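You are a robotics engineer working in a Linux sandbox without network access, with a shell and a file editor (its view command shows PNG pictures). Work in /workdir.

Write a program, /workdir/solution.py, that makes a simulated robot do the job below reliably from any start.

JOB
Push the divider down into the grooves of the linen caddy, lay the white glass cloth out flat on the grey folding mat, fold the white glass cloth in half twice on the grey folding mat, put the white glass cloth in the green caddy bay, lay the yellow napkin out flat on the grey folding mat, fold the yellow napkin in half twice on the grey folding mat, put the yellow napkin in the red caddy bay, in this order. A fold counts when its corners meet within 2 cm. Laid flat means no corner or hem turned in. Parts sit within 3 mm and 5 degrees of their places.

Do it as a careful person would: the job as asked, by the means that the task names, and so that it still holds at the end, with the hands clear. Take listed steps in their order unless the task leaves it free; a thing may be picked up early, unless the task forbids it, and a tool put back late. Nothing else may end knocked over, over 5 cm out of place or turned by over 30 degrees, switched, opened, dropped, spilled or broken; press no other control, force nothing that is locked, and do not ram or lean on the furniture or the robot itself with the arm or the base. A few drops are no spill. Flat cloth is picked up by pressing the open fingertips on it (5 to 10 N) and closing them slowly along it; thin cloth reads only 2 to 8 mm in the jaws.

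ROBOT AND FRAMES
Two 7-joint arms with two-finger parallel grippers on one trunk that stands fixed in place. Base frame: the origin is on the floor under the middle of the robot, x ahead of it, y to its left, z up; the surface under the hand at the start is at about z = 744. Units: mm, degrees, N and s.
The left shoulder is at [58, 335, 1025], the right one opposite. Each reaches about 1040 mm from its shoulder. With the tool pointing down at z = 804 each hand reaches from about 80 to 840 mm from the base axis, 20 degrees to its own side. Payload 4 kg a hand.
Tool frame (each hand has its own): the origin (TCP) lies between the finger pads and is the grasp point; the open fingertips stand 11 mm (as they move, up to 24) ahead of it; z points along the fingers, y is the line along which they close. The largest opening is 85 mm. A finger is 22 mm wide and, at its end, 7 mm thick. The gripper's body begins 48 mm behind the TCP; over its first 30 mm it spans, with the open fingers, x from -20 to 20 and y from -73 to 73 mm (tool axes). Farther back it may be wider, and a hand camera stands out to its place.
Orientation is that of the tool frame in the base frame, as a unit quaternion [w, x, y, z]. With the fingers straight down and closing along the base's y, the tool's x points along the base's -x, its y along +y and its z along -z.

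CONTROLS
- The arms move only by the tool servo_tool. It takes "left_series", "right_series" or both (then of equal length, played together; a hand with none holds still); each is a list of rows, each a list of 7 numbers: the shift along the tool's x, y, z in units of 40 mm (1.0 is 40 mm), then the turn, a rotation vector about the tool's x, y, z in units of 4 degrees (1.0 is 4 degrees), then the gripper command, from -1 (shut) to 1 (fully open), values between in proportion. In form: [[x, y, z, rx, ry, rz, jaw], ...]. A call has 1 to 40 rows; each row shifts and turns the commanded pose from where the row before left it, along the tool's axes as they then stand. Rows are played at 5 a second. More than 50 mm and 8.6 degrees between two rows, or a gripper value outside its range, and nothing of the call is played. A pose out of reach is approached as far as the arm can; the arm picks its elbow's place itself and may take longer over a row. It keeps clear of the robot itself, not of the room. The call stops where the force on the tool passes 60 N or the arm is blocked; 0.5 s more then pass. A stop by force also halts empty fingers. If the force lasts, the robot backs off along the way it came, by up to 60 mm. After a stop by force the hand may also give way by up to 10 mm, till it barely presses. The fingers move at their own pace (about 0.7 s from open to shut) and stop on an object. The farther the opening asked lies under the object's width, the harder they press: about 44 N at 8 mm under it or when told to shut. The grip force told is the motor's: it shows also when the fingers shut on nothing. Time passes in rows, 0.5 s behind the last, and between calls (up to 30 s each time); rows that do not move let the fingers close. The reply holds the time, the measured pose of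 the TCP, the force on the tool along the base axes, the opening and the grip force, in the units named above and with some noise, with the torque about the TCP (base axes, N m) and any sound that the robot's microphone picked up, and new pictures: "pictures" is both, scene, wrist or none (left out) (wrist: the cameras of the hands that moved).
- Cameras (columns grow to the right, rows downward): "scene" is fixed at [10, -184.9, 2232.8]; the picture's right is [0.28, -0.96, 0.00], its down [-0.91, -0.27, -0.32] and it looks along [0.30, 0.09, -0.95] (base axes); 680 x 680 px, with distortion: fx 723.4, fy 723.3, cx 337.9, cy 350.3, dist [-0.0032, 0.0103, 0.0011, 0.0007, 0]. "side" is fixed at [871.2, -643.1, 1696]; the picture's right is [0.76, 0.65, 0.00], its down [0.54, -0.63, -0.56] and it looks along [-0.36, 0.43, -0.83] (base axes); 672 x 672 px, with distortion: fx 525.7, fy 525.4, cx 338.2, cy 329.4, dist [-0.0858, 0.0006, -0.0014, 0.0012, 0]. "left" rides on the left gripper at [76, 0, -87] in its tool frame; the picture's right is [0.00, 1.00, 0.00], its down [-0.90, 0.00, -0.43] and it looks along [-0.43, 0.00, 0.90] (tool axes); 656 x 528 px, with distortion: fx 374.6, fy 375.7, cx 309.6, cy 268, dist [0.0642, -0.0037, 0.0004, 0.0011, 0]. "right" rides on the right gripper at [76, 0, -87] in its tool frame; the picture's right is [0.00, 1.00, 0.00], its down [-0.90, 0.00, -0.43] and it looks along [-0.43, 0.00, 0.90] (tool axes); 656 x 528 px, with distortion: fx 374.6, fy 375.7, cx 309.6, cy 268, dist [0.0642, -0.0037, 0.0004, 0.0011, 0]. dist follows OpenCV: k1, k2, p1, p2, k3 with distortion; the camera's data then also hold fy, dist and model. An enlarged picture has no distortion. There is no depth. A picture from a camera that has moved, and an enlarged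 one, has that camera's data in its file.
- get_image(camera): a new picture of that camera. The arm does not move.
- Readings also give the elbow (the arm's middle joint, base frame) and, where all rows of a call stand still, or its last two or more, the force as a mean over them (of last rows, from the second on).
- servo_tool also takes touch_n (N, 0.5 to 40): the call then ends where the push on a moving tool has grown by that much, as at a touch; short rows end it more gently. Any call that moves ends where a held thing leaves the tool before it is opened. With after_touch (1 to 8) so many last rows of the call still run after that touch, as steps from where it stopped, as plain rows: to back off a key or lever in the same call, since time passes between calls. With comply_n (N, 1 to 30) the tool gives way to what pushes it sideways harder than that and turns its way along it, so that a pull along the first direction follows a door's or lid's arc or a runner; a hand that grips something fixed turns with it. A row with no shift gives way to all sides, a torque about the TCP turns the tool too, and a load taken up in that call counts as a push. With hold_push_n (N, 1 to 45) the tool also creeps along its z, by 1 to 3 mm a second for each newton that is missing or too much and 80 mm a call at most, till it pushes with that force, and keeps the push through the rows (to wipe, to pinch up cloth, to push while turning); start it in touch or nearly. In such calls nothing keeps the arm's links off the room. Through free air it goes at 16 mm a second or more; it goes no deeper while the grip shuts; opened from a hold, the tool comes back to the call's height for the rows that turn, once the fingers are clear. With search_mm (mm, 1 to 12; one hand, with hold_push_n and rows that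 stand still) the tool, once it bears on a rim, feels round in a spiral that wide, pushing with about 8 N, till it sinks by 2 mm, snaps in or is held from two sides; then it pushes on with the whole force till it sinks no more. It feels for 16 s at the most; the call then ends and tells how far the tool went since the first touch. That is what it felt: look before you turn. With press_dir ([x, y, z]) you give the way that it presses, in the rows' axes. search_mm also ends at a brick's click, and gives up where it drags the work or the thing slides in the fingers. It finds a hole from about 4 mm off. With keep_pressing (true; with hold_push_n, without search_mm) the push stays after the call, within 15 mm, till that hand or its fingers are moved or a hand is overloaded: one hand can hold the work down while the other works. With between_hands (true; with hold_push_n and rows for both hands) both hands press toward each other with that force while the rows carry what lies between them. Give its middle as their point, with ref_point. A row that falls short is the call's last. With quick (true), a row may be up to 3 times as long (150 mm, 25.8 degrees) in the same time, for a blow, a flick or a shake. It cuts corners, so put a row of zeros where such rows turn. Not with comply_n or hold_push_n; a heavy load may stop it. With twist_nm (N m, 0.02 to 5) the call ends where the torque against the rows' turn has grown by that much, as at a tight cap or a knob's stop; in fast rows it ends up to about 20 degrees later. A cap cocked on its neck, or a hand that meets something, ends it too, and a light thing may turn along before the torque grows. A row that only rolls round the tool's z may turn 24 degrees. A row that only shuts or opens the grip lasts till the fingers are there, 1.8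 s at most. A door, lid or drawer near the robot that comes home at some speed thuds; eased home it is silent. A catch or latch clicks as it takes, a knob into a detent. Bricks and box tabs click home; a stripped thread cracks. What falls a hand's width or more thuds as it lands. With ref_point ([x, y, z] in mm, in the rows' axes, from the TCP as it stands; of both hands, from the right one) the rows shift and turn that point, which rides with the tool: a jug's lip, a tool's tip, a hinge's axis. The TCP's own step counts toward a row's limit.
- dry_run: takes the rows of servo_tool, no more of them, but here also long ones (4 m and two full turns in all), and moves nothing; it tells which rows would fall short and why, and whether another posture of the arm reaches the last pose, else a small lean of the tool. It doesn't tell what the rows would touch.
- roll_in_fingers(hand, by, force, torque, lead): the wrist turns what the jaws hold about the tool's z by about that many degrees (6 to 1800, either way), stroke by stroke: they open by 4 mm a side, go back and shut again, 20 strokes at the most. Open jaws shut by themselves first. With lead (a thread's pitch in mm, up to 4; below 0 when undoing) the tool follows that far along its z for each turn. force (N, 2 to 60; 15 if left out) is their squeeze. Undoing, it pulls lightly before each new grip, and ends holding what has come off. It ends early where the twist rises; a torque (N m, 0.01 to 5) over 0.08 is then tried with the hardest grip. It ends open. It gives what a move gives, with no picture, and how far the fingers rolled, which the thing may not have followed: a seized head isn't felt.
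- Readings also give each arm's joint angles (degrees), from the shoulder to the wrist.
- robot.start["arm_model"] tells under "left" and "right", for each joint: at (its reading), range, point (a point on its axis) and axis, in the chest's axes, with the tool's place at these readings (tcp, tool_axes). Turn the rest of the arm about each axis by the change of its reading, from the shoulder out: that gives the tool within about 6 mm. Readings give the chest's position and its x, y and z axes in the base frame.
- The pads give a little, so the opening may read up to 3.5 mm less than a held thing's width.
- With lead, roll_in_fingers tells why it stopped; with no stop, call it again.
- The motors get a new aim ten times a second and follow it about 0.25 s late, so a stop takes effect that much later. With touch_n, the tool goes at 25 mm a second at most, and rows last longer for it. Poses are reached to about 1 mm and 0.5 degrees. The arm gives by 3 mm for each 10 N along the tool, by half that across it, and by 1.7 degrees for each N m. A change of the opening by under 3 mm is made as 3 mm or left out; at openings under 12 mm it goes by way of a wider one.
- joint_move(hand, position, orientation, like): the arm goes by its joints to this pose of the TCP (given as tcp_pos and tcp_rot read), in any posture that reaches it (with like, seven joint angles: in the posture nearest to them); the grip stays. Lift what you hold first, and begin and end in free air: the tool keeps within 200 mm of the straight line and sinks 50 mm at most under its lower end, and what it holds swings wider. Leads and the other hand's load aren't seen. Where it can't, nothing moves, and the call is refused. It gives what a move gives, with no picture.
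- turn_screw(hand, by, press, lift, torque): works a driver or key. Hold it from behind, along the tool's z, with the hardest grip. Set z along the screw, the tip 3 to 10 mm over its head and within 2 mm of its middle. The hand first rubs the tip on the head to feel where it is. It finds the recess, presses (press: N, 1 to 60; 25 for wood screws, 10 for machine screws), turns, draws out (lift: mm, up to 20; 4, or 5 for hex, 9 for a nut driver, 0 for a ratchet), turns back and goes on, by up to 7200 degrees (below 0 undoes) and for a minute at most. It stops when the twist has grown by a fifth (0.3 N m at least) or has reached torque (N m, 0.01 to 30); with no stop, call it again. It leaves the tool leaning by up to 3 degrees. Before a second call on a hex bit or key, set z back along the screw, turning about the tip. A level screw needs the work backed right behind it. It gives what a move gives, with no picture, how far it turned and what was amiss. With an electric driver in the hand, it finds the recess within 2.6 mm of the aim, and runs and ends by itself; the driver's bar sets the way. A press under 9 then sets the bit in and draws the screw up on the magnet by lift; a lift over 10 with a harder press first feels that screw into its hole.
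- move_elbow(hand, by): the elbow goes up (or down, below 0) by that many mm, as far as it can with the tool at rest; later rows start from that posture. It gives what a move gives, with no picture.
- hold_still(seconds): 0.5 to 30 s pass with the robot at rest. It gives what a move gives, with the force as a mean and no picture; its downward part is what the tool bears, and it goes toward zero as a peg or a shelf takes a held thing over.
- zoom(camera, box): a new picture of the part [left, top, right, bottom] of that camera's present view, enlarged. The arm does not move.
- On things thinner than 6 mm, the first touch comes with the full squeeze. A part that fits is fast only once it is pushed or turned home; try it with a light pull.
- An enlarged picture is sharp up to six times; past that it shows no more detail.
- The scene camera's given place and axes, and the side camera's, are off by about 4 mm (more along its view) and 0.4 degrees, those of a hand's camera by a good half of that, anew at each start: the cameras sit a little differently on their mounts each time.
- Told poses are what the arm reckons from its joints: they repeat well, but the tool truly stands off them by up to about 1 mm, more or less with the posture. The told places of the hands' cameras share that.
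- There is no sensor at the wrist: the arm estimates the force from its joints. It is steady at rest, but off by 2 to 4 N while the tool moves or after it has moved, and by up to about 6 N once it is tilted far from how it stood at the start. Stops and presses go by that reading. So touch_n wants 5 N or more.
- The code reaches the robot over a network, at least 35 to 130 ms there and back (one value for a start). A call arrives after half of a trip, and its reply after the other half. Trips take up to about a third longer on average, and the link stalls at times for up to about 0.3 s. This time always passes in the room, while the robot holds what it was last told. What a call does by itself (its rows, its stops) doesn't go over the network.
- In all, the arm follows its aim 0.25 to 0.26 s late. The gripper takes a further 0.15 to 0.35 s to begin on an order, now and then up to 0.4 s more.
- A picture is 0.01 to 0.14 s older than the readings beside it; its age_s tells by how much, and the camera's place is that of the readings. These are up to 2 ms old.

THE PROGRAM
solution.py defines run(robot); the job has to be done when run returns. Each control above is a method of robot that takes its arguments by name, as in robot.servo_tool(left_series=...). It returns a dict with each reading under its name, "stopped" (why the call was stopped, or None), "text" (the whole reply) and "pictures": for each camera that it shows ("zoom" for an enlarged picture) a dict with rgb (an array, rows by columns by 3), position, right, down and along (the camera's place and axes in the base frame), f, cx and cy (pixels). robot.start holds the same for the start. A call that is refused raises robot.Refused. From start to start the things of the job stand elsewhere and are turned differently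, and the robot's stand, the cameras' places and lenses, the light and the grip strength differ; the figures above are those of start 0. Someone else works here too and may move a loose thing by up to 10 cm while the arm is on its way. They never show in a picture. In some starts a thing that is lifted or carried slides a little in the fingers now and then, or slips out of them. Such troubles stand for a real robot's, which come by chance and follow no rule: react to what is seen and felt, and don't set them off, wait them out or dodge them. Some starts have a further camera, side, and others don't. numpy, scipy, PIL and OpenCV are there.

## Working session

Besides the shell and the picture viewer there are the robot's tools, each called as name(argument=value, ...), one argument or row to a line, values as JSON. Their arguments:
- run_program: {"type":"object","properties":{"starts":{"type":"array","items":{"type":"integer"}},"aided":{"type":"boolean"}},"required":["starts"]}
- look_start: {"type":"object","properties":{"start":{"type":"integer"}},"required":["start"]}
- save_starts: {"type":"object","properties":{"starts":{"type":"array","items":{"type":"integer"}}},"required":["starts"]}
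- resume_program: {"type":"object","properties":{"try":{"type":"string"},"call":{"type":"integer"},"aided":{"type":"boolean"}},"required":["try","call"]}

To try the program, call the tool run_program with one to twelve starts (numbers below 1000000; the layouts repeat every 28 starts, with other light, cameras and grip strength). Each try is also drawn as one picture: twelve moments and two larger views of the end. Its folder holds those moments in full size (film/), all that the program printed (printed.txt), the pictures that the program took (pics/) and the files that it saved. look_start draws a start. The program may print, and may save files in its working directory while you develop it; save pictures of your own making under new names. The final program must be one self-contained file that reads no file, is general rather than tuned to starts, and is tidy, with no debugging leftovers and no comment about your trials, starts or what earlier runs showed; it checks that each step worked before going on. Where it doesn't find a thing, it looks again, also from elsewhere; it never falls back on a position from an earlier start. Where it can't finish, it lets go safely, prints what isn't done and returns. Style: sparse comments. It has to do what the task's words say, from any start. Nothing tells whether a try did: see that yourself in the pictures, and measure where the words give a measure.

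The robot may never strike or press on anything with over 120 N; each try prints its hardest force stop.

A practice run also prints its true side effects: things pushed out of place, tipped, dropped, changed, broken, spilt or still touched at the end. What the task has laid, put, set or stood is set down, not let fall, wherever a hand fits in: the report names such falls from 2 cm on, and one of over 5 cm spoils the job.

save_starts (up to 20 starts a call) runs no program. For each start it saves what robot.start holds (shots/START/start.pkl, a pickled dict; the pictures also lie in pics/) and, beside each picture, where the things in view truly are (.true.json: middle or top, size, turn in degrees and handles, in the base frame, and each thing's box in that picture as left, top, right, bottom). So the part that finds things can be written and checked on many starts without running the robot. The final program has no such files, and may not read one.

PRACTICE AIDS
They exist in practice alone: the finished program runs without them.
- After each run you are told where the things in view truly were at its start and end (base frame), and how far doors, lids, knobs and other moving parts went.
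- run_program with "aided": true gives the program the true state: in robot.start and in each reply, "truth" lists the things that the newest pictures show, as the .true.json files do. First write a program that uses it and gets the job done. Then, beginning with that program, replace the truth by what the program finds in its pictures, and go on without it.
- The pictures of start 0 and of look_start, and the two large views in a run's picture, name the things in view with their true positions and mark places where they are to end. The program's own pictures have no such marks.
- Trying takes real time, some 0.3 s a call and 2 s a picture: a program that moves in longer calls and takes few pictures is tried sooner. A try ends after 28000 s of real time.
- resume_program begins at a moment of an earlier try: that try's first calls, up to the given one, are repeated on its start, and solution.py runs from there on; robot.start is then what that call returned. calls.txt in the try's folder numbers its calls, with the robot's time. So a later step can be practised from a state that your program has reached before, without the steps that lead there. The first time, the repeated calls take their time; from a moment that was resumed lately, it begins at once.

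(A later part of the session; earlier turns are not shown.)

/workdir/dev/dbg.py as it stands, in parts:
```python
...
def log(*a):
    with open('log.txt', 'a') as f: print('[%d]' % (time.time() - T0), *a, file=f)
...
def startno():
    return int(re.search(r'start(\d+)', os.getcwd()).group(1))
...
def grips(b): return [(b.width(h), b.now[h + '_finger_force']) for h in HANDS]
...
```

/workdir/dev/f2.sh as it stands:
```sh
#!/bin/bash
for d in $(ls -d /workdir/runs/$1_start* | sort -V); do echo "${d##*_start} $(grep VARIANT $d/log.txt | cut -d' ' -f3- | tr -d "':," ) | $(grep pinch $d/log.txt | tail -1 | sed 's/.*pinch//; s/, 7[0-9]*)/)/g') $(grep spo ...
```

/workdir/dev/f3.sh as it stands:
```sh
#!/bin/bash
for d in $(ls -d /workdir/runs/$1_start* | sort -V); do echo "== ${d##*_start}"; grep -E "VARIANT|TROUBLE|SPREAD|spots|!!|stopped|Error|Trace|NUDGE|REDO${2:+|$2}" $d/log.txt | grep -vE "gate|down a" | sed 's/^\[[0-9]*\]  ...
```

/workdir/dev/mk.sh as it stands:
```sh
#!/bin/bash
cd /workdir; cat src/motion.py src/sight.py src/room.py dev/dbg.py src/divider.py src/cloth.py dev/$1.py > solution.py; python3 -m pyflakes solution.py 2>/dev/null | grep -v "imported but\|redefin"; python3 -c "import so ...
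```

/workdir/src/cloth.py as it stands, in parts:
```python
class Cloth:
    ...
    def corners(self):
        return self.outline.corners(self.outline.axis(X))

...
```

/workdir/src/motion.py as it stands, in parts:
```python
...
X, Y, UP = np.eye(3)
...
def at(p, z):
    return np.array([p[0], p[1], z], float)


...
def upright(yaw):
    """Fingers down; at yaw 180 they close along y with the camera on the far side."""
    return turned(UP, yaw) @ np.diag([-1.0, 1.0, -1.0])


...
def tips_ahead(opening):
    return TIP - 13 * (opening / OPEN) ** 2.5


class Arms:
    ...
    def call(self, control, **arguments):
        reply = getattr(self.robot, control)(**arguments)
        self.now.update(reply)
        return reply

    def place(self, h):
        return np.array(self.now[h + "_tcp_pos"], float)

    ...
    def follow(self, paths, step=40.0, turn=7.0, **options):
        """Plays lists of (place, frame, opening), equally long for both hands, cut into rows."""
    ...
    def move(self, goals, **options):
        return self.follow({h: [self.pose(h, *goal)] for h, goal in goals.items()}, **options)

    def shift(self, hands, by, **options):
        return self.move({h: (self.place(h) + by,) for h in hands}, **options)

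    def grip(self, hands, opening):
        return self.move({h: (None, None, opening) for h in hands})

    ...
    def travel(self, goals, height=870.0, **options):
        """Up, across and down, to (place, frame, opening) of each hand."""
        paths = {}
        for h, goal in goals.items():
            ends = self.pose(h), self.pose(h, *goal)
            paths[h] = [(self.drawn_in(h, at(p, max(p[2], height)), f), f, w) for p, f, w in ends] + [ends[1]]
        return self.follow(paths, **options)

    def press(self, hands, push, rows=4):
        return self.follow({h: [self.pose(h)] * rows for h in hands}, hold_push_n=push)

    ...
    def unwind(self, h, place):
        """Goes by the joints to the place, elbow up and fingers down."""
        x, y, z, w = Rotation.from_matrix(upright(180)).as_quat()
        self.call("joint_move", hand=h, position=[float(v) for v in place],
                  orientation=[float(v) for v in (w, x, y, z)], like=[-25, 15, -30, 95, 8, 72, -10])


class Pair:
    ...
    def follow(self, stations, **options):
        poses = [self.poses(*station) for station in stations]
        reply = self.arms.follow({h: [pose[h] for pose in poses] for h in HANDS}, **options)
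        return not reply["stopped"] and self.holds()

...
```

```bash
cd /workdir; cat dev/np.py dev/nf.py; dev/f3.sh 052; ls runs | tail -20
```

```text
# np.py COLS SIZE half run:start:i,j ... rectified note views -> pics/m.png
import sys,glob,pickle; sys.path.insert(0,'/workdir')
from solution import *
from PIL import Image, ImageDraw
cols,size,half=int(sys.argv[1]),int(sys.argv[2]),float(sys.argv[3]); tiles=[]
for a in sys.argv[4:]:
    run,s,ix=a.split(':')
    N=[pickle.load(open(f,'rb')) for f in sorted(glob.glob(f'/workdir/runs/{run}_start{s}/note*.pkl'))]
    N=[n for n in N if 'view' in n]
    for i in ([int(i) for i in ix.split(',')] if ix else range(len(N))):
        if not -len(N)<=i<len(N): continue
        n=N[i]; v=View(n['view']['picture'],n['view']['mount'],n['view']['grey']); c=np.array(n['t']['centre'],float); z=float(n['points'][0,2]) if len(n['points']) else 745
        st=2*half/size; G=grid(c,(half,half),z,st)[::-1,::-1]
        px=v.pixels(G).astype(np.float32); im=cv2.remap(np.asarray(n['view']['picture']['rgb']),px[...,0],px[...,1],cv2.INTER_CUBIC).astype(float)
        im=np.clip(im*235/np.percentile(im,99.5),0,255).astype(np.uint8)
        I_=Image.fromarray(im[:size,:size]); d=ImageDraw.Draw(I_)
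        for k,p in enumerate(n['C']):
            x,y=(c[1]+half-p[1])/st,(c[0]+half-p[0])/st; d.ellipse([x-2,y-2,x+2,y+2],fill=['red','lime','cyan','magenta'][k])
        d.text((3,3),f'{s}:{i}',fill='red'); tiles.append(I_)
M=Image.new('RGB',(cols*size,-(-len(tiles)//cols)*size))
for k,t in enumerate(tiles): M.paste(t,(k%cols*size,k//cols*size))
M.save('/workdir/pics/m.png')
# prints run:start:index of the views around fold 2
import sys,glob,pickle
out=[]
for d in sorted(glob.glob(f'/workdir/runs/{sys.argv[1]}_start*')):
    N=[pickle.load(open(f,'rb')) for f in sorted(glob.glob(d+'/note*.pkl'))]; k=-1; ix=[]
    for i,n in enumerate(N):
        if 'view' in n: k+=1
        if n['tag']=='spots': ix+=[k+int(o) for o in sys.argv[2].split(',')]
    out.append(f"{sys.argv[1]}:{d.split('start')[1]}:"+','.join(map(str,ix)))
print(' '.join(out))
== 3
VARIANT white {gap 4 still True} (22 30 10 0 18)
spots gapL [0 -1] gapR [1 12]  [[117 3] [-17 3]]
  !! 180.1 stopped in row 4 (left hand) the held thing left the tool; the commanded pose is now the measured o
gripped a [19 -23 -11 15] b [-35 30 42 -37] SPREAD 89
see a [-13 -10 6 17] b [-26 27 40 -41] SPREAD 81
VARIANT yellow {gap 7 still True} (24 34 10 8 18)
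spots gapL [14 -9] gapR [-1 4]  [[129 4] [-7 2]]
draped a [3 -5 0 2] b [1 -2 -3 4] SPREAD 9
see a [5 -6 -1 1] b [1 -1 -3 3] SPREAD 12
gripped a [0 -1 1 1] b [5 -3 -4 2] SPREAD 10
see a [-2 0 1 2] b [6 -4 -4 3] SPREAD 11
== 6
VARIANT white {gap 7 still True} (24 34 10 8 18)
spots gapL [1 8] gapR [2 15]  [[118 3] [-17 3]]
draped a [4 -17 6 7] b [-6 -3 2 7] SPREAD 27
see a [4 -17 6 7] b [-6 -3 2 7] SPREAD 26
gripped a [-2 -15 8 9] b [-3 -4 1 6] SPREAD 26
released a [-6 -2 4 4] b [7 -7 -3 3] SPREAD 33
  !! 249.7 stopped in row 6 (right hand) the force on the tool passed its limit at 60 N (the readings are from
see a [-10 -9 9 10] b [8 -6 -4 2] SPREAD 30
VARIANT yellow {gap 4 still True} (22 30 8 0 8)
spots gapL [14 -5] gapR [0 7]  [[128 4] [-9 3]]
draped a [9 -17 3 5] b [5 -11 0 6] SPREAD 31
see a [10 -17 3 5] b [6 -11 0 6] SPREAD 32
gripped a [10 -17 3 4] b [6 -12 0 6] SPREAD 33
see a [2 -34 16 17] b [8 3 -10 -2] SPREAD 52
== 12
VARIANT white {gap 4 still False} (22 30 8 0 8)
spots gapL [8 4] gapR [0 10]  [[116 3] [-14 2]]
draped a [2 -4 0 2] b [14 -5 -7 -1] SPREAD 21
see a [2 -4 -1 3] b [14 -5 -7 -1] SPREAD 21
gripped a [2 -4 -1 3] b [14 -5 -7 -1] SPREAD 21
see a [1 -4 0 3] b [14 -6 -7 -2] SPREAD 21
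VARIANT yellow {gap 7 still False} (22 30 10 0 18)
spots gapL [2 -2] gapR [-1 10]  [[129 5] [-9 4]]
  !! 359.4 stopped in row 4 (left hand) the held thing left the tool; the commanded pose is now the measured o
  stopped [(16.4 0.0) (16.0 0.5)]
draped a [4 -4 -2 2] b [5 0 -3 -2] SPREAD 10
see a [4 -4 -2 2] b [5 0 -2 -2] SPREAD 9
gripped a [2 -4 -1 4] b [6 0 -3 -3] SPREAD 9
see a [-4 -1 -1 5] b [9 -2 -4 -4] SPREAD 16
== 14
VARIANT white {gap 7 still False} (22 30 10 0 18)
spots gapL [7 7] gapR [2 11]  [[117 3] [-13 4]]
draped a [5 -6 0 1] b [6 1 1 -8] SPREAD 15
see a [4 -6 1 2] b [6 2 0 -8] SPREAD 15
gripped a [2 -5 1 2] b [8 1 0 -9] SPREAD 17
see a [3 -5 -2 4] b [9 0 -1 -8] SPREAD 17
VARIANT yellow {gap 4 still False} (24 34 10 8 18)
  !! 299.4 stopped in row 3 (right hand) the held thing left the tool; the commanded pose is now the measured 
  stopped [(24.4 0.4) (36.8 0.1)]
spots gapL [12 -6] gapR [-2 5]  [[130 3] [-8 2]]
draped a [1 1 9 -11] b [21 -24 -15 18] SPREAD 45
see a [-1 4 9 -12] b [21 -22 -15 17] SPREAD 43
see a [-1 4 9 -12] b [21 -22 -15 17] SPREAD 43
gripped a [-15 10 15 -10] b [24 -23 -16 15] SPREAD 53
see a [-25 13 21 -9] b [34 -26 -21 13] SPREAD 72
== 16
VARIANT white {gap 4 still False} (24 34 10 8 18)
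spots gapL [6 1] gapR [3 12]  [[119 2] [-11 2]]
draped a [-1 -4 2 3] b [7 1 -1 -7] SPREAD 15
see a [-1 -4 2 3] b [7 1 -1 -7] SPREAD 15
gripped a [-4 -3 4 3] b [9 0 -1 -7] SPREAD 18
see a [-2 -5 2 5] b [11 0 -3 -8] SPREAD 20
VARIANT yellow {gap 7 still False} (22 30 8 0 8)
spots gapL [9 -4] gapR [-2 5]  [[130 5] [-7 4]]
draped a [6 -4 1 -2] b [1 -3 1 1] SPREAD 13
see a [7 -5 0 -2] b [2 -3 1 0] SPREAD 15
gripped a [5 -4 1 -1] b [4 -4 0 0] SPREAD 14
see a [-1 -3 1 3] b [9 -7 -2 0] SPREAD 18
== 18
VARIANT white {gap 7 still True} (22 30 8 0 8)
spots gapL [4 1] gapR [1 13]  [[116 2] [-14 1]]
draped a [5 -11 1 5] b [-1 -2 0 4] SPREAD 17
see a [6 -11 1 5] b [-1 -2 -1 4] SPREAD 17
gripped a [4 -10 1 5] b [0 -2 -1 3] SPREAD 17
released a [0 -6 2 4] b [4 -4 -2 2] SPREAD 13
  !! 219.9 stopped in row 7 (right hand) the force on the tool passed its limit at 67 N (the readings are from
see a [0 -6 2 5] b [4 -4 -2 2] SPREAD 13
VARIANT yellow {gap 4 still True} (22 30 10 0 18)
spots gapL [8 -5] gapR [-5 6]  [[128 4] [-9 3]]
draped a [0 1 1 -2] b [-14 12 12 -9] SPREAD 26
see a [0 1 1 -3] b [-13 12 11 -9] SPREAD 25
gripped a [-5 2 2 0] b [-7 9 9 -12] SPREAD 21
see a [-14 9 9 -5] b [-1 5 5 -10] SPREAD 24
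050_start67
050_start95
051_start11
051_start123
051_start151
051_start179
051_start207
051_start235
051_start263
051_start291
051_start319
051_start39
051_start67
051_start95
052_start12
052_start14
052_start16
052_start18
052_start3
052_start6
```

```bash
cd /workdir; python3 dev/np.py 4 420 135 $(python3 dev/nf.py 052 1)
```

```text
(no output)
```

View /workdir/pics/m.png

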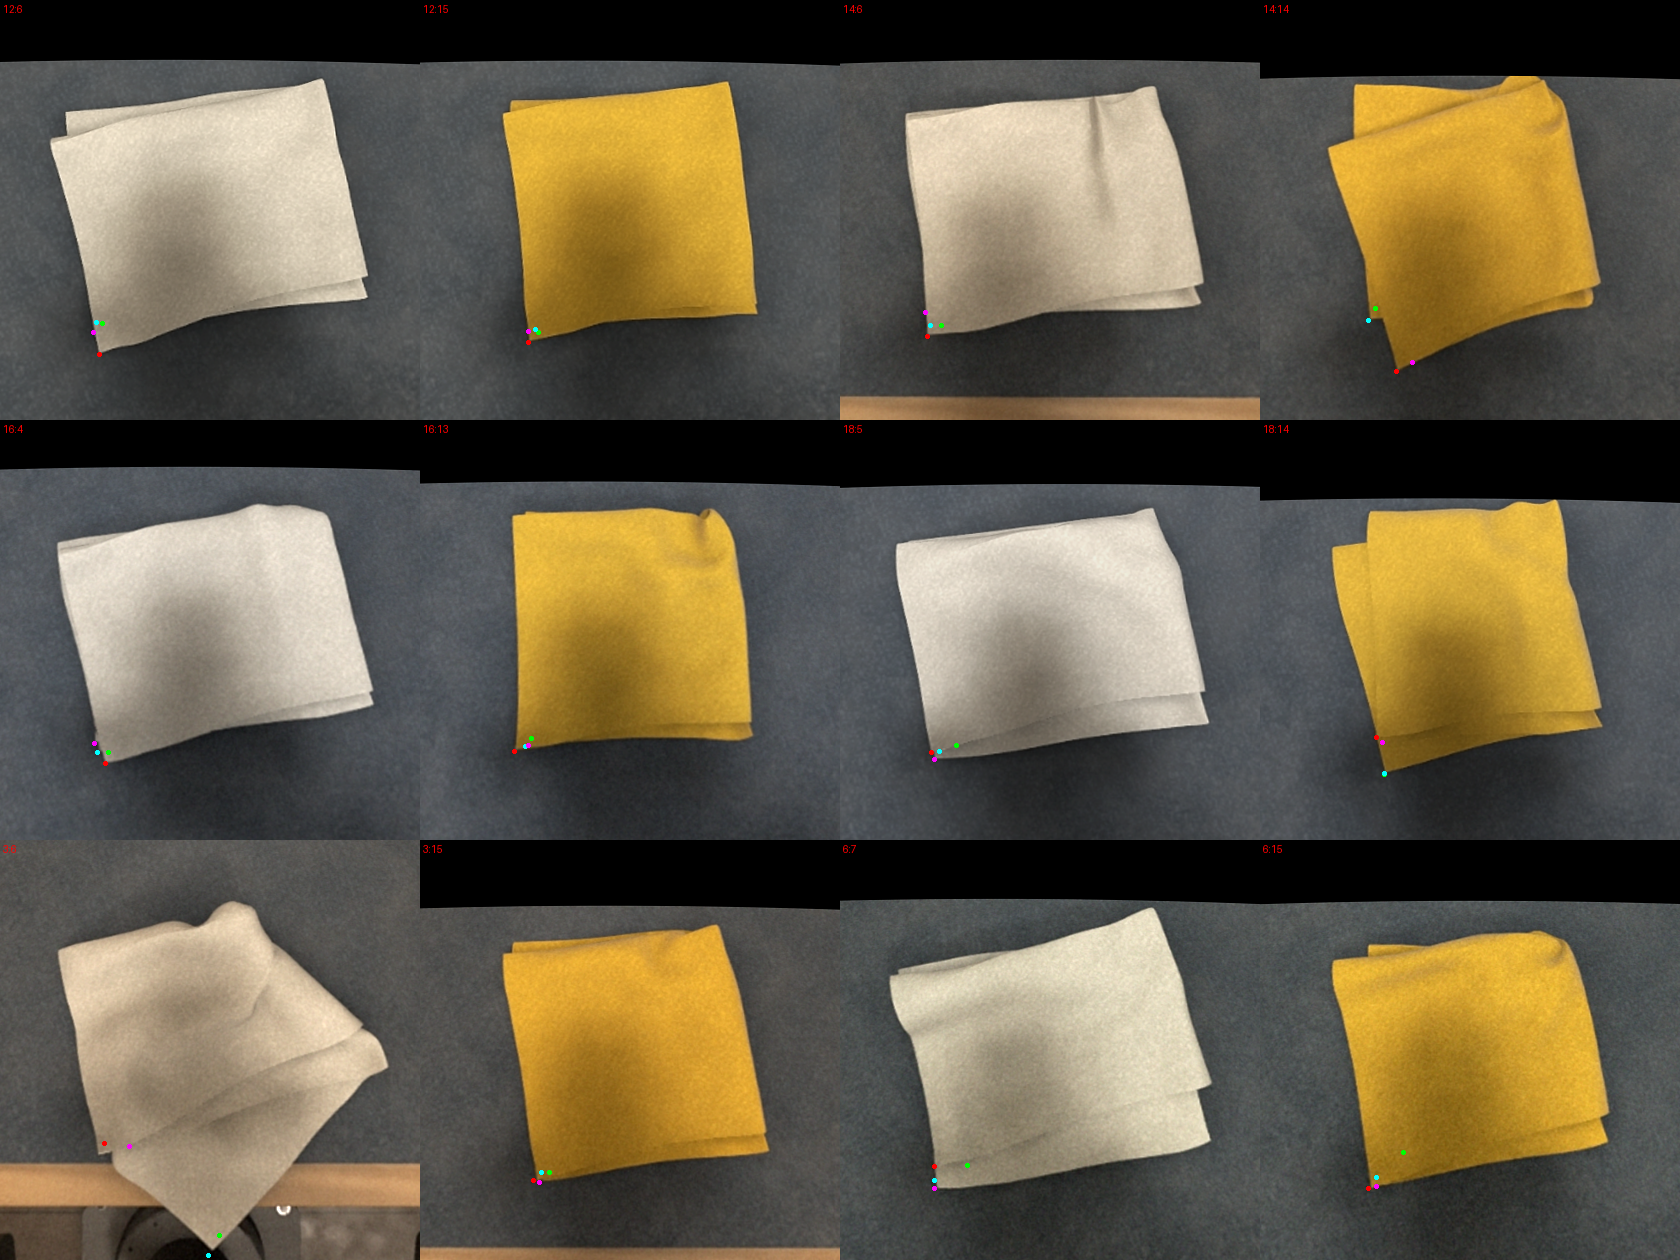

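```bash
cd /workdir; cat dev/cp.py; ls runs/046_start*/close* | head -30; grep -n "close" dev/e40.py | head; cat dev/sp.py; python3 dev/sp.py 052
```

```text
# cp.py COLS SIZE half files... rectified close-ups (zoom if present) in packet frame: a up, b left
import sys,glob,pickle; sys.path.insert(0,'/workdir')
from solution import *
from PIL import Image, ImageDraw
cols,size,half=int(sys.argv[1]),int(sys.argv[2]),float(sys.argv[3]); tiles=[]
for f in sys.argv[4:]:
    n=pickle.load(open(f,'rb')); pic=n.get('zoom') or n['picture']
    v=View(pic,n['mount'],n['grey']); C=n['C']; way=n['way']; c=C.mean(0)+way*half*.3+left_of(way)*half*.3
    st=2*half/size; G=grid(c,(half,half),c[2]+1,st,-way)[::-1,::-1]
    px=v.pixels(G).astype(np.float32); im=cv2.remap(np.asarray(pic['rgb']),px[...,0],px[...,1],cv2.INTER_CUBIC).astype(float)
    im=np.clip(im*245/max(1,np.percentile(im,99.5)),0,255).astype(np.uint8)
    I_=Image.fromarray(im[:size,:size]); d=ImageDraw.Draw(I_)
    for k,p in enumerate(C):
        x,y=(half-(p-c)@left_of(-way))/st,(half-(p-c)@-way)/st; d.ellipse([x-2,y-2,x+2,y+2],fill=['red','lime','cyan','magenta'][k])
    d.text((3,3),f[5:],fill='red'); tiles.append(I_)
M=Image.new('RGB',(cols*size,-(-len(tiles)//cols)*size))
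for k,t in enumerate(tiles): M.paste(t,(k%cols*size,k//cols*size))
M.save('/workdir/pics/m.png')
runs/046_start12/close_white_fold.pkl
runs/046_start12/close_yellow_fold.pkl
runs/046_start14/close_white_fold.pkl
runs/046_start14/close_yellow_fold.pkl
runs/046_start16/close_white_fold.pkl
runs/046_start16/close_yellow_fold.pkl
runs/046_start18/close_white_fold.pkl
runs/046_start18/close_yellow_fold.pkl
runs/046_start3/close_white_fold.pkl
runs/046_start3/close_yellow_fold.pkl
runs/046_start6/close_white_fold.pkl
runs/046_start6/close_yellow_fold.pkl
9:    pickle.dump(dict(C=C, way=c.way, picture=dict(v.picture), zoom=dict(zr['pictures']['zoom']), mount=c.eyes.mount['right'], grey=v.grey), open('close_%s_%s.pkl' % (c.colour, tag), 'wb'))
import sys, glob, pickle, re, numpy as np
sys.path.insert(0,'/workdir')
from solution import *
for run in sys.argv[1:]:
  for d in sorted(glob.glob(f'/workdir/runs/{run}_start*'), key=lambda s:int(s.split('start')[1])):
    N=[pickle.load(open(f,'rb')) for f in sorted(glob.glob(d+'/note*.pkl'))]
    L=open(d+'/log.txt').read()
    for i,n in enumerate(N):
        if n['tag']!='spots': continue
        s=N[i-1]; S,E=n['extra'][:2]; v=View(s['view']['picture'],s['view']['mount'],s['view']['grey'])
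        o=Outline(Patch([v],grid(s['near'],(230,230),746,0.7)),s['colour']); line=o.axis(toward(14)); way=-left_of(line); K=o.corners(line)
        f=[m for m in N[i:] if m['tag']=='see'][0]; C=f['C']; G=(C-C.mean(0))@np.array([-f['way'],-left_of(f['way'])]).T
        C0=n['C']
        print(d[-12:], n['colour'][0], 'S-mid %.1f'%((S-(K[2]+K[3])/2)@way), 'len %.0f'%((K[2]-K[3])@way), 'S-outer %.1f'%((S-(C0[0]+C0[1])/2)@way), 'E-inner %.1f'%((E-(C0[2]+C0[3])/2)@way), 'Ein %.1f'%((E-(C0[2]+C0[3])/2)@line),
              re.findall(r'pinch (.*)',L)[-1], 'fan %.0f'%((G[0,1]+G[3,1]-G[1,1]-G[2,1])/2), 'ofan %.0f'%(G[0,1]-G[1,1]), 'oa %.0f'%(G[0,0]-G[1,0]))
s/052_start3 w S-mid 1.0 len 362 S-outer 6.7 E-inner 0.0 Ein -17.0 [(5.0, 8.3, 747)] fan -77 ofan -74 oa 59
s/052_start3 y S-mid 2.1 len 301 S-outer 4.0 E-inner 3.1 Ein -10.4 [(5.0, 8.3, 747)] fan 4 ofan 3 oa 11
s/052_start6 w S-mid -0.0 len 358 S-outer 9.2 E-inner -2.5 Ein -18.0 [(1.9, 25.5, 746)] fan 1 ofan -3 oa 21
s/052_start6 y S-mid 1.4 len 298 S-outer 6.0 E-inner 2.5 Ein -12.7 [(1.9, 25.5, 746)] fan 11 ofan 17 oa 27
/052_start12 w S-mid 1.4 len 361 S-outer 6.8 E-inner -1.7 Ein -16.4 [(4.4, 4.6, 746)] fan 13 ofan 19 oa 7
/052_start12 y S-mid -0.4 len 294 S-outer 7.7 E-inner 1.9 Ein -9.6 [(4.4, 4.6, 746)] fan 2 ofan 5 oa 7
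/052_start14 w S-mid 0.9 len 362 S-outer 9.0 E-inner -0.8 Ein -15.0 [(9.2, 32.6, 746)] fan -2 ofan 5 oa 10
/052_start14 y S-mid 1.0 len 298 S-outer 3.6 E-inner 2.5 Ein -10.8 [(9.2, 32.6, 746)] fan 38 ofan 43 oa -5
/052_start16 w S-mid 1.9 len 363 S-outer 6.9 E-inner -1.6 Ein -13.0 [(2.7, 30.6, 746)] fan 0 ofan 6 oa 4
/052_start16 y S-mid 0.8 len 299 S-outer 6.0 E-inner 3.8 Ein -8.7 [(2.7, 30.6, 746)] fan 2 ofan 5 oa 13
/052_start18 w S-mid 0.9 len 361 S-outer 5.3 E-inner -2.0 Ein -15.4 [(4.0, 10.6, 746)] fan 3 ofan 1 oa 17
/052_start18 y S-mid 1.1 len 296 S-outer 3.7 E-inner 2.8 Ein -10.1 [(4.0, 10.6, 746)] fan -22 ofan -24 oa -1
```

```bash
cd /workdir; python3 dev/cp.py 4 420 45 runs/046_start*/close_*_fold.pkl; sed -n 1,12p dev/e40.py
```

```text
def oblique(c, tag):
    import pickle
    C = corners(c.arms, c.colour); u = left_of(c.way); p = C.mean(0) + u * 45
    frame = upright(heading(c.way) + 12); eye = at(p - c.way * 130 - u * 70, 745 + 270)
    c.arms.travel({'right': (eye - frame @ CAMERA, frame, OPEN)}, pictures='wrist'); v = c.eyes.view('right')
    px = v.pixels(at(p + c.way * 20, 750)); r = 150
    zr = c.arms.robot.zoom(camera='right', box=[int(max(0, px[0] - r)), int(max(0, px[1] - r * .8)), int(min(655, px[0] + r)), int(min(527, px[1] + r * .8))])
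    pickle.dump(dict(C=C, way=c.way, picture=dict(v.picture), zoom=dict(zr['pictures']['zoom']), mount=c.eyes.mount['right'], grey=v.grey), open('close_%s_%s.pkl' % (c.colour, tag), 'wb'))

def nudges(c):
    v = c.way; u = left_of(v); M = np.array([-v, -u]).T
```

View /workdir/pics/m.png

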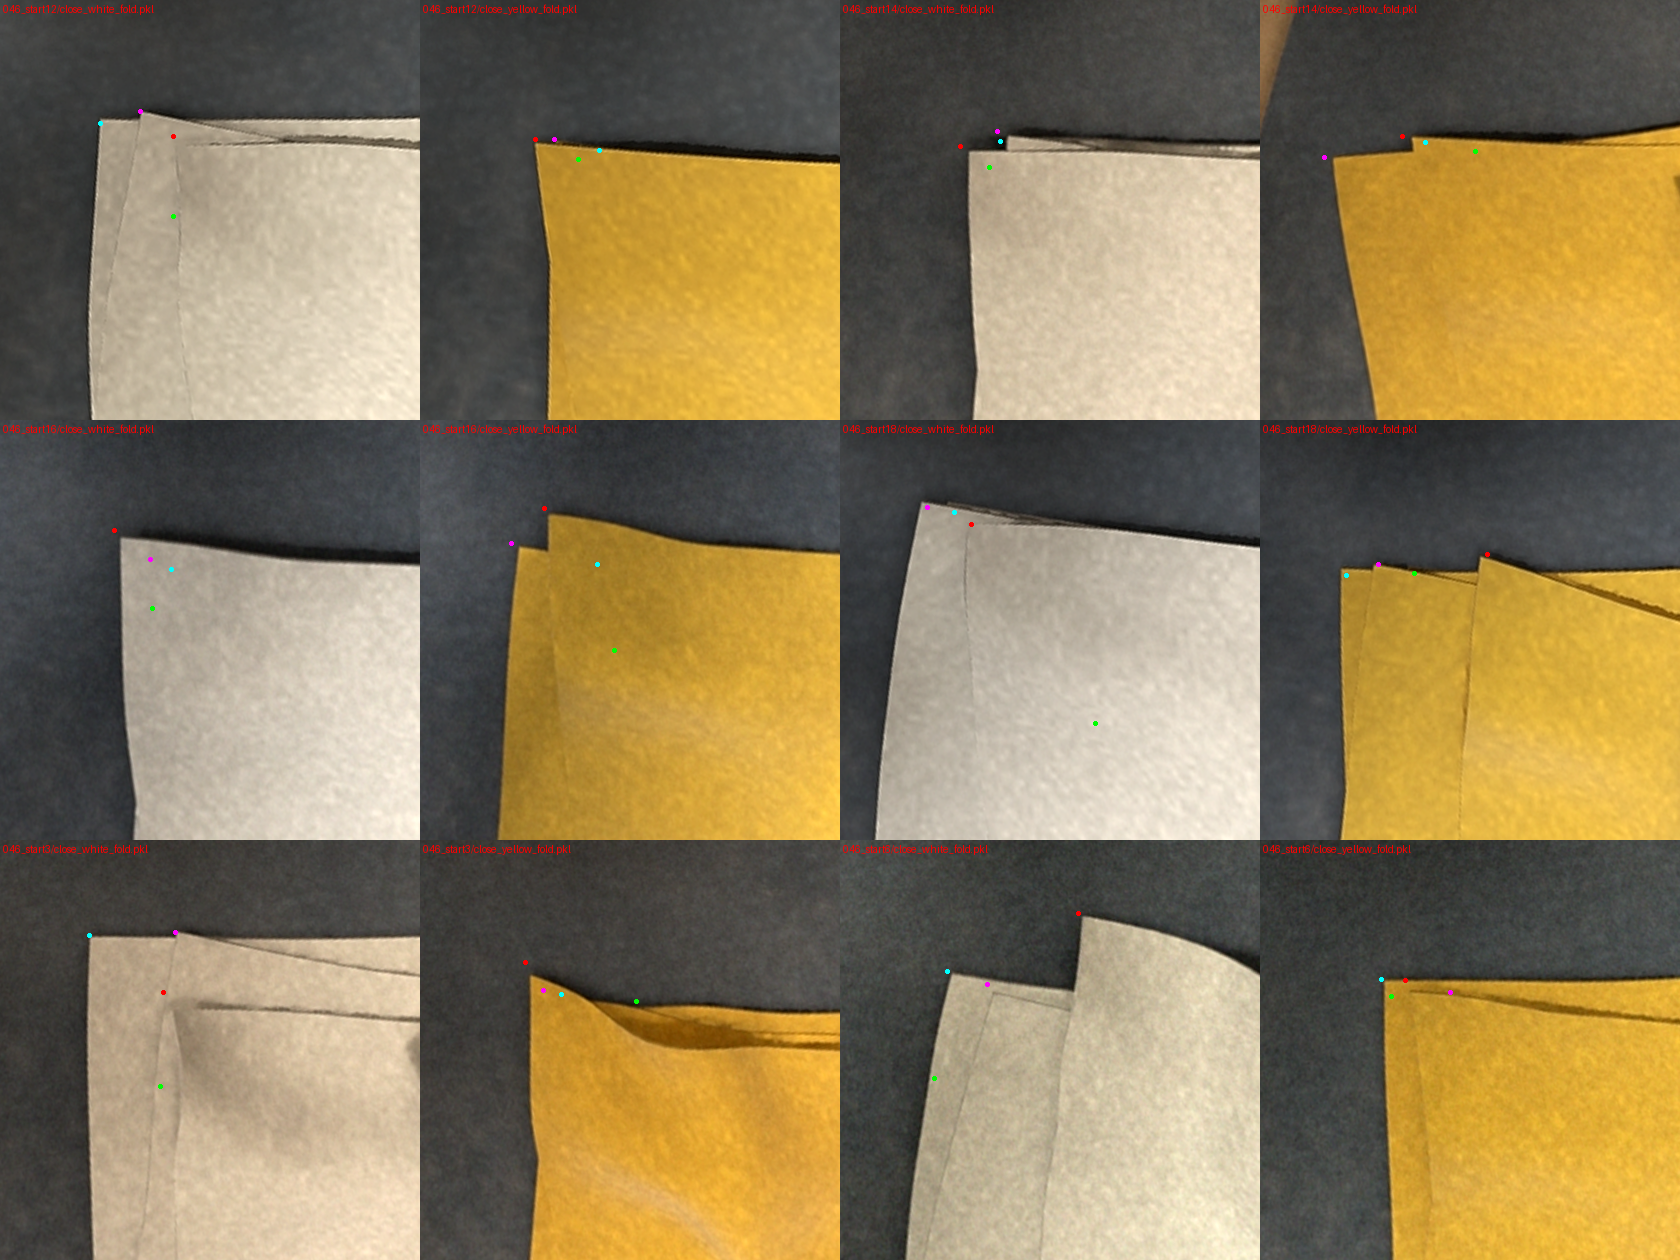

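```bash
cd /workdir; cat dev/e45.py; dev/f2.sh 051; dev/f2.sh 050; python3 dev/sp.py 051
```

```text
VS = [dict(), dict(s_in=5), dict(cut=0), dict(slide=0, e_in=4)]
def run(robot):
    room = Room(robot); room.get_bearings(); n = startno() // 28
    c = Cloth(room, 'white', 280, 360, 'green'); c.V = VS[n % 4]; log('VARIANT', c.V)
    c.see(560, TABLE + 2); c.fold()
11 {} |  [(1.9, 13.0), (2.7, 4.1)]  gapL [12 3] gapR [0 8]  [[121 2] [-9 2]] hb [54 52 52 45] | a [7 -6 -1 0] b [6 0 -1 -5] SPREAD 14 [273]   !! 120.0 stopped in row 5 (right hand): the held thing left the tool; th
39 {s_in 5} |  [(3.4, 2.2), (3.0, 3.3)]  gapL [12 2] gapR [0 7]  [[130 2] [-7 2]] hb [63 54 50 48] | a [7 -7 0 0] b [10 -4 -7 1] SPREAD 20 
67 {cut 0} |  [(2.5, 10.2), (2.8, 3.1)]  gapL [2 12] gapR [4 13]  [[120 3] [-10 3]] hb [43 69 53 49] | a [15 -18 0 3] b [-6 11 -3 -2] SPREAD 37 [249]   !! 111.4 stopped in row 3 (right hand): the held thing left the tool; th
95 {slide 0 e_in 4} |  [(2.4, 12.3), (2.4, 16.2)]  gapL [12 5] gapR [2 5]  [[120 3] [-15 1]] hb [53 50 49 38] | a [7 -8 -1 1] b [8 0 0 -8] SPREAD 17 
123 {} |  [(2.4, 3.8), (2.8, 4.3)]  gapL [12 4] gapR [1 8]  [[119 3] [-11 2]] hb [55 55 50 41] | a [4 -5 0 1] b [7 2 0 -9] SPREAD 16 [287]   !! 120.4 stopped in row 4 (left hand): the held thing left the tool; the
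151 {s_in 5} |  [(4.1, 2.6), (2.7, 1.8)]  gapL [13 2] gapR [0 6]  [[128 3] [-10 1]] hb [69 62 56 55] | a [6 -6 -3 3] b [16 -5 -10 0] SPREAD 27 
179 {cut 0} |  [(2.5, 8.6), (2.8, 4.2)]  gapL [6 10] gapR [3 11]  [[121 5] [-11 6]] hb [56 48 49 41] | a [6 -6 0 0] b [8 0 -1 -8] SPREAD 17 
207 {slide 0 e_in 4} |  [(2.4, 10.0), (2.9, 5.4)]  gapL [12 5] gapR [2 6]  [[120 3] [-17 3]] hb [53 48 48 38] | a [7 -8 -1 1] b [8 0 -1 -7] SPREAD 17 
235 {} |  [(2.7, 4.6), (2.7, 4.9)]  gapL [11 4] gapR [2 9]  [[121 3] [-11 3]] hb [52 48 46 36] | a [5 -7 1 1] b [9 -1 -3 -6] SPREAD 15 
263 {s_in 5} |  [(1.6, 43.7), (2.9, 6.1)]  gapL [10 5] gapR [2 8]  [[126 7] [-12 6]] hb [44 55 52 37] | a [14 -8 -10 4] b [1 2 2 -5] SPREAD 25 
291 {cut 0} |  [(3.1, 6.3), (2.3, 24.1)]  gapL [6 10] gapR [5 14]  [[120 3] [-11 3]] hb [55 67 52 41] | a [8 -10 -1 2] b [6 0 2 -7] SPREAD 19 
319 {slide 0 e_in 4} |  [(2.9, 4.4), (2.2, 28.0)]  gapL [13 4] gapR [0 3]  [[121 2] [-14 1]] hb [56 55 51 48] | a [6 -7 -2 3] b [7 -3 -4 0] SPREAD 17 [232]   !! 108.2 stopped in row 5 (right hand): the held thing left the tool; th
11 {e_off -5 gap 6} |  [(1.9, 26.9), (2.7, 7.1)]  gapL [5 9] gapR [2 12]  [[120 2] [-13 -2]] hb [49 53 51 53] | a [9 -10 -1 2] b [0 1 -3 2] SPREAD 18 [270]   !! 113.5 stopped in row 4 (right hand): the held thing left the tool; th
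39 {e_off -5 swing 6} |  [(6.5, 10.0), (2.3, 23.2)]  gapL [6 8] gapR [2 13]  [[121 2] [-11 -1]] hb [52 59 54 57] | a [12 -16 0 4] b [-6 7 -3 2] SPREAD 31 
67 {cut 9} |  [(2.5, 13.2), (5.6, 6.1)]  gapL [12 3] gapR [1 8]  [[121 1] [-11 -1]] hb [54 49 43 39] | a [5 -5 -1 1] b [10 0 -3 -7] SPREAD 17 
95 {cut 9 gap 6} |  [(7.7, 20.3), (4.3, 5.3)]  gapL [10 3] gapR [-1 7]  [[121 2] [-14 0]] hb [36 51 53 30] | a [1 -17 7 10] b [48 -11 -37 0] SPREAD 86 [329]   !! 124.9 stopped in row 3 (right hand): the held thing left the tool; th
123 {e_lean 12 slide 0} |  [(8.0, 16.6), (3.6, 27.0)]  gapL [5 10] gapR [4 10]  [[118 3] [2 4]] hb [54 76 63 48] | a [11 -22 6 4] b [-5 17 0 -12] SPREAD 40 
151 {e_lean 12 slide 0 cut 9} |  [(0.0, 17.9), (5.6, 13.7)]  gapL [10 6] gapR [1 3]  [[122 1] [5 0]] hb [80 79 79 49] | a [0 -25 -6 31] b [15 11 16 -42] SPREAD 78 [303]   !! 115.0 stopped in row 4 (left hand): the held thing left the tool; the
179 {e_off -5 s_off -3} |  [(7.6, 37.3), (3.9, 8.5)]  gapL [3 7] gapR [2 11]  [[120 1] [-12 0]] hb [38 66 50 59] | a [11 -20 3 6] b [-20 25 -7 2] SPREAD 55 
207 {slide 0 e_in 4} |  [(2.4, 26.4), (2.4, 26.9)]  gapL [4 11] gapR [5 10]  [[121 3] [-16 4]] hb [64 58 55 45] | a [5 -9 1 3] b [10 0 -3 -8] SPREAD 18 
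235 {gap 12} |  [(3.0, 14.0), (3.0, 8.5)]  gapL [5 10] gapR [3 13]  [[119 4] [-15 5]] hb [51 67 62 62] | a [20 -19 -3 2] b [-9 8 -3 4] SPREAD 43 
263 {cut 9 swing 6} |  [(5.6, 9.3), (5.2, 7.1)]  gapL [8 4] gapR [1 8]  [[119 6] [-13 4]] hb [58 40 37 43] | a [6 -6 -2 2] b [12 -3 -7 -2] SPREAD 20 
291 {e_off -5 gap -10} |  [(6.7, 9.9), (6.7, 8.2)]  gapL [3 11] gapR [5 14]  [[119 2] [-14 -3]] hb [64 58 41 42] | a [8 -15 3 4] b [13 13 -16 -10] SPREAD 34 
319 {s_in 20} |  [(6.1, 16.5), (4.7, 7.5)]  gapL [4 9] gapR [3 11]  [[112 3] [-12 4]] hb [57 50 55 45] | a [7 -13 2 3] b [9 -1 -3 -5] SPREAD 23 
/051_start11 w S-mid 1.3 len 368 S-outer 5.8 E-inner -1.3 Ein -12.1 [(1.9, 13.0, 746), (2.7, 4.1, 746)] fan 0 ofan 5 oa 13
/051_start39 w S-mid 1.3 len 367 S-outer 6.0 E-inner -0.5 Ein -10.1 [(3.4, 2.2, 745), (3.0, 3.3, 746)] fan 11 ofan 14 oa 14
/051_start67 w S-mid -1.1 len 366 S-outer 9.6 E-inner -3.1 Ein -11.9 [(2.5, 10.2, 746), (2.8, 3.1, 746)] fan -8 ofan -16 oa 33
/051_start95 w S-mid 1.6 len 368 S-outer 5.9 E-inner -1.2 Ein -18.3 [(2.4, 12.3, 746), (2.4, 16.2, 745)] fan -0 ofan 8 oa 14
051_start123 w S-mid 1.5 len 368 S-outer 6.7 E-inner -1.0 Ein -14.0 [(2.4, 3.8, 746), (2.8, 4.3, 746)] fan -2 ofan 5 oa 9
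051_start151 w S-mid 1.4 len 367 S-outer 5.2 E-inner -1.4 Ein -13.7 [(4.1, 2.6, 746), (2.7, 1.8, 746)] fan 15 ofan 21 oa 12
051_start179 w S-mid -0.4 len 369 S-outer 10.7 E-inner 0.6 Ein -12.9 [(2.5, 8.6, 746), (2.8, 4.2, 746)] fan 1 ofan 9 oa 11
051_start207 w S-mid 1.9 len 369 S-outer 7.7 E-inner 0.2 Ein -20.4 [(2.4, 10.0, 746), (2.9, 5.4, 746)] fan 2 ofan 9 oa 14
051_start235 w S-mid 1.6 len 368 S-outer 7.7 E-inner 0.0 Ein -14.4 [(2.7, 4.6, 746), (2.7, 4.9, 746)] fan 3 ofan 10 oa 11
051_start263 w S-mid 1.6 len 367 S-outer 11.2 E-inner 3.0 Ein -15.2 [(1.6, 43.7, 746), (2.9, 6.1, 745)] fan -4 ofan -2 oa 22
051_start291 w S-mid -0.9 len 369 S-outer 9.1 E-inner -2.7 Ein -13.2 [(3.1, 6.3, 746), (2.3, 24.1, 746)] fan -2 ofan 6 oa 18
051_start319 w S-mid 1.3 len 367 S-outer 5.3 E-inner -1.1 Ein -17.8 [(2.9, 4.4, 746), (2.2, 28.0, 746)] fan 7 ofan 10 oa 13
```

```bash
cd /workdir; grep -hE "closed|pinch|hang|down \[" runs/052_start{3,12,14}/log.txt | cut -c1-170; grep -n "servo_tool" runs/052_start3/calls.txt | sed -n 40,60p | cut -c1-200
```

```text
[126]   closed [(11.9, 2.3), (11.6, 0.1)] 2.5
[146]   pinch [(2.6, 10.4, 742), (2.6, 6.6, 742)]
[178]   hang [(2.3, 9.9), (2.6, 6.2)] [[-14, 136, 268], [-9, -138, 270], [25, -179, 76], [13, 172, 75]]
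[264]   closed [(11.2, 2.1), (11.6, 1.4)] 2.2
[286]   pinch [(2.6, 7.7, 746), (2.6, 5.4, 746)]
[311]   hang [(2.6, 7.6), (2.6, 4.8)]
[455]   closed [(13.9, 3.2), (13.9, 1.4)] 3.7
[489]   pinch [(5.6, 6.6, 747), (2.6, 5.1, 745)]
[498]   hang s [-147, 133, 148, -149] b [52, 67, 68, 53] z [2, 2, 0, 0] [(0.0, 28.7), (2.6, 5.4)]
[607]   closed [(85.1, 0.1), (13.2, 4.8)] 1.6
[646]   pinch [(4.0, 5.2, 747)]
[705]   down [(85.1, 0.1), (1.7, 35.5)]
[803]   closed [(12.9, 0.8), (11.2, 0.9)] 2.2
[826]   pinch [(2.6, 3.1, 741), (2.3, 5.6, 742)]
[863]   hang [(2.0, 35.7), (2.3, 5.7)] [[-7, 104, 286], [-7, -110, 286], [11, -144, 61], [42, 152, 79]]
[954]   closed [(11.9, 2.1), (11.6, 1.9)] 2.7
[977]   pinch [(2.0, 35.8, 745), (2.6, 5.5, 745)]
[1004]   hang [(2.0, 35.4), (2.0, 36.2)]
[1145]   closed [(11.9, 8.1), (11.2, 6.4)] 2.8
[1179]   pinch [(2.3, 7.8, 746), (2.0, 9.2, 745)]
[1202]   hang s [-4, 15, 10, 2] b [55, 56, 57, 61] z [33, 30, 28, 30] [(2.0, 7.3), (2.0, 8.9)]
[1282]   closed [(85.1, 0.0), (13.9, 2.2)] 2.2
[1317]   pinch [(5.0, 8.3, 747)]
[1375]   down [(85.1, 0.0), (2.0, 35.4)]
[125]   closed [(10.8, 1.3), (10.4, 0.5)] 1.6
[141]   pinch [(2.8, 7.8, 742), (3.2, 5.3, 742)]
[170]   hang [(2.8, 8.3), (2.8, 5.0)] [[-12, 134, 265], [-10, -133, 268], [47, -181, 72], [22, 173, 74]]
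[253]   closed [(10.0, 2.5), (10.0, 2.2)] 2.6
[275]   pinch [(2.8, 7.9, 746), (2.8, 7.6, 746)]
[301]   hang [(2.8, 7.4), (2.8, 7.3)]
[445]   closed [(11.2, 6.6), (12.8, 5.7)] 3.0
[463]   pinch [(3.2, 28.9, 746), (2.0, 28.6, 746)]
[516]   hang s [-22, -2, -10, -22] b [70, 48, 48, 54] z [34, 42, 28, 31] [(3.2, 28.8), (2.0, 28.6)]
[643]   closed [(85.2, 0.2), (13.6, 0.7)] 1.5
[677]   pinch [(6.0, 14.0, 747)]
[756]   down [(85.2, 0.2), (4.4, 29.0)]
[854]   closed [(10.4, 0.0), (12.4, 1.5)] 2.5
[873]   pinch [(2.4, 3.9, 741), (4.0, 3.1, 741)]
[915]   hang [(2.4, 3.7), (2.0, 28.7)] [[-13, 108, 290], [-16, -116, 295], [19, -148, 57], [44, 148, 70]]
[1015]   closed [(11.2, 3.2), (10.4, 3.1)] 3.5
[1038]   pinch [(3.2, 6.7, 745), (2.8, 5.4, 745)]
[1062]   hang [(2.4, 4.1), (2.4, 4.1)]
[1200]   closed [(13.6, 0.9), (12.8, 5.3)] 1.6
[1224]   pinch [(4.4, 4.7, 746), (1.6, 28.7, 746)]
[1260]   hang s [-17, 1, -1, -4] b [64, 56, 54, 55] z [27, 25, 21, 23] [(4.4, 4.1), (1.2, 29.0)]
[1350]   closed [(85.2, 0.1), (13.6, 5.7)] 1.6
[1377]   pinch [(4.4, 4.6, 746)]
[1429]   down [(85.2, 0.0), (4.0, 3.4)]
[126]   closed [(11.5, 0.7), (11.5, 1.3)] 2.3
[144]   pinch [(2.7, 6.5, 742), (2.7, 13.7, 742)]
[174]   hang [(2.7, 5.5), (2.3, 14.1)] [[-10, 137, 265], [-5, -136, 265], [45, -186, 75], [32, 171, 77]]
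[257]   closed [(11.5, 2.2), (11.5, 1.3)] 2.6
[278]   pinch [(3.1, 5.5, 746), (2.7, 6.2, 746)]
[303]   hang [(2.7, 4.9), (2.7, 6.4)]
[442]   closed [(13.7, 0.8), (11.5, 7.4)] 3.9
[478]   pinch [(4.0, 5.6, 746), (2.3, 9.0, 746)]
[509]   hang s [-19, -3, -8, -20] b [48, 49, 48, 36] z [32, 35, 29, 33] [(2.1, 33.1), (2.3, 8.6)]
[610]   closed [(85.3, 0.0), (14.5, 3.5)] 1.6
[625]   pinch [(4.8, 33.6, 747)]
[684]   down [(85.3, 0.0), (4.0, 33.0)]
[759]   closed [(11.5, 0.0), (12.4, 1.5)] 2.1
[786]   pinch [(2.3, 8.7, 741), (2.1, 32.8, 741)]
[820]   hang [(2.3, 8.5), (2.1, 32.3)] [[-7, 108, 285], [-8, -108, 290], [3, -151, 70], [18, 147, 75]]
[930]   closed [(11.5, 2.2), (12.8, 0.1)] 3.3
[955]   pinch [(2.7, 3.9, 745), (2.7, 5.6, 745)]
[981]   hang [(2.1, 32.8), (2.3, 3.3)]
[1121]   closed [(14.1, 0.5), (12.8, 5.4)] 3.3
[1162]   pinch [(3.6, 9.6, 746), (3.1, 8.9, 746)]
[1189]   hang s [-16, 3, 7, -11] b [68, 28, 46, 72] z [38, 26, 26, 43] [(3.6, 9.2), (2.1, 4.9)]
[1268]   closed [(84.8, 0.0), (10.5, 27.4)] 1.7
[1281]   pinch [(9.2, 32.6, 746)]
[1324]   down [(84.8, 0.0), (6.3, 23.9)]
42:42 122.3 s servo_tool
43:43 125.0 s servo_tool
44:44 129.0 s servo_tool
45:45 130.2 s servo_tool
46:46 131.6 s servo_tool
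47:47 132.6 s servo_tool
48:48 136.9 s servo_tool
49:49 140.3 s servo_tool
50:50 143.8 s servo_tool
51:51 144.8 s servo_tool
52:52 146.5 s servo_tool
53:53 147.5 s servo_tool
54:54 148.4 s servo_tool
55:55 150.3 s servo_tool
56:56 151.2 s servo_tool
57:57 152.8 s servo_tool
58:58 154.0 s servo_tool
59:59 154.9 s servo_tool
60:60 158.5 s servo_tool
61:61 165.4 s servo_tool
62:62 166.6 s servo_tool
```

```bash
cd /workdir; cat > dev/e47.py <<'EOF'

def run(robot):
    arms = Arms(robot); arms.unwind('left', (430, 330, 1020))
    C = corners(arms, 'white'); n = startno() // 28; h = 'left'
    seqs = [[0, 0, 0], [6, 0], [8, 3, 0], [0, 1.5, 0], [0, 4, 0], ['lift', 0], ['rows'], ['push', 0], ['fast'], [0, 'wait', 0], ['air', 0], ['many']]
    for k in range(3):
        seq = seqs[(n + 4 * k) % 12]
        p = at(C[3] + (C[2] - C[3]) * (0.2 + 0.3 * k) + (C[0] - C[3]) * 0.4, 742); f = upright(180)
        pose = lambda w, lift=0.0: (p + lift - tips_ahead(w) * f[:, 2], f, w)
        arms.travel({h: pose(46, UP * 22)}, 800); arms.follow({h: [pose(46, UP * 3)]}); arms.press([h], 8)
        sunk = arms.place(h) - pose(46)[0]
        end = {'rows': 0, 'fast': 24}.get(seq[0], 13)
        arms.follow({h: [pose(w, sunk) for w in np.linspace(46, end, 6 + 3 * (end == 0))[1:]]}, hold_push_n=8)
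        out = [grips(arms)[0]]
        for s in seq:
            if s == 'lift': arms.move({h: (arms.place(h) + UP * 2, None, 0)})
            elif s == 'air': arms.move({h: (arms.place(h) + UP * 1.5, None, None)})
            elif s == 'push': arms.follow({h: [arms.pose(h, None, None, 0)] * 3}, hold_push_n=4)
            elif s == 'many': arms.follow({h: [arms.pose(h, None, None, w) for w in (11, 9, 7, 5, 3, 1, 0, 0, 0)]})
            elif s == 'wait': arms.call('hold_still', seconds=2.0)
            elif s in ('rows', 'fast'): arms.grip([h], 0)
            else: arms.grip([h], s)
            out.append(grips(arms)[0])
        arms.shift([h], UP * 20); out.append(grips(arms)[0])
        log(seq, out)
        arms.shift([h], -UP * 18); arms.grip([h], 46); arms.shift([h], UP * 30)
EOF
dev/mk.sh e47
```

```text
(no output)
```

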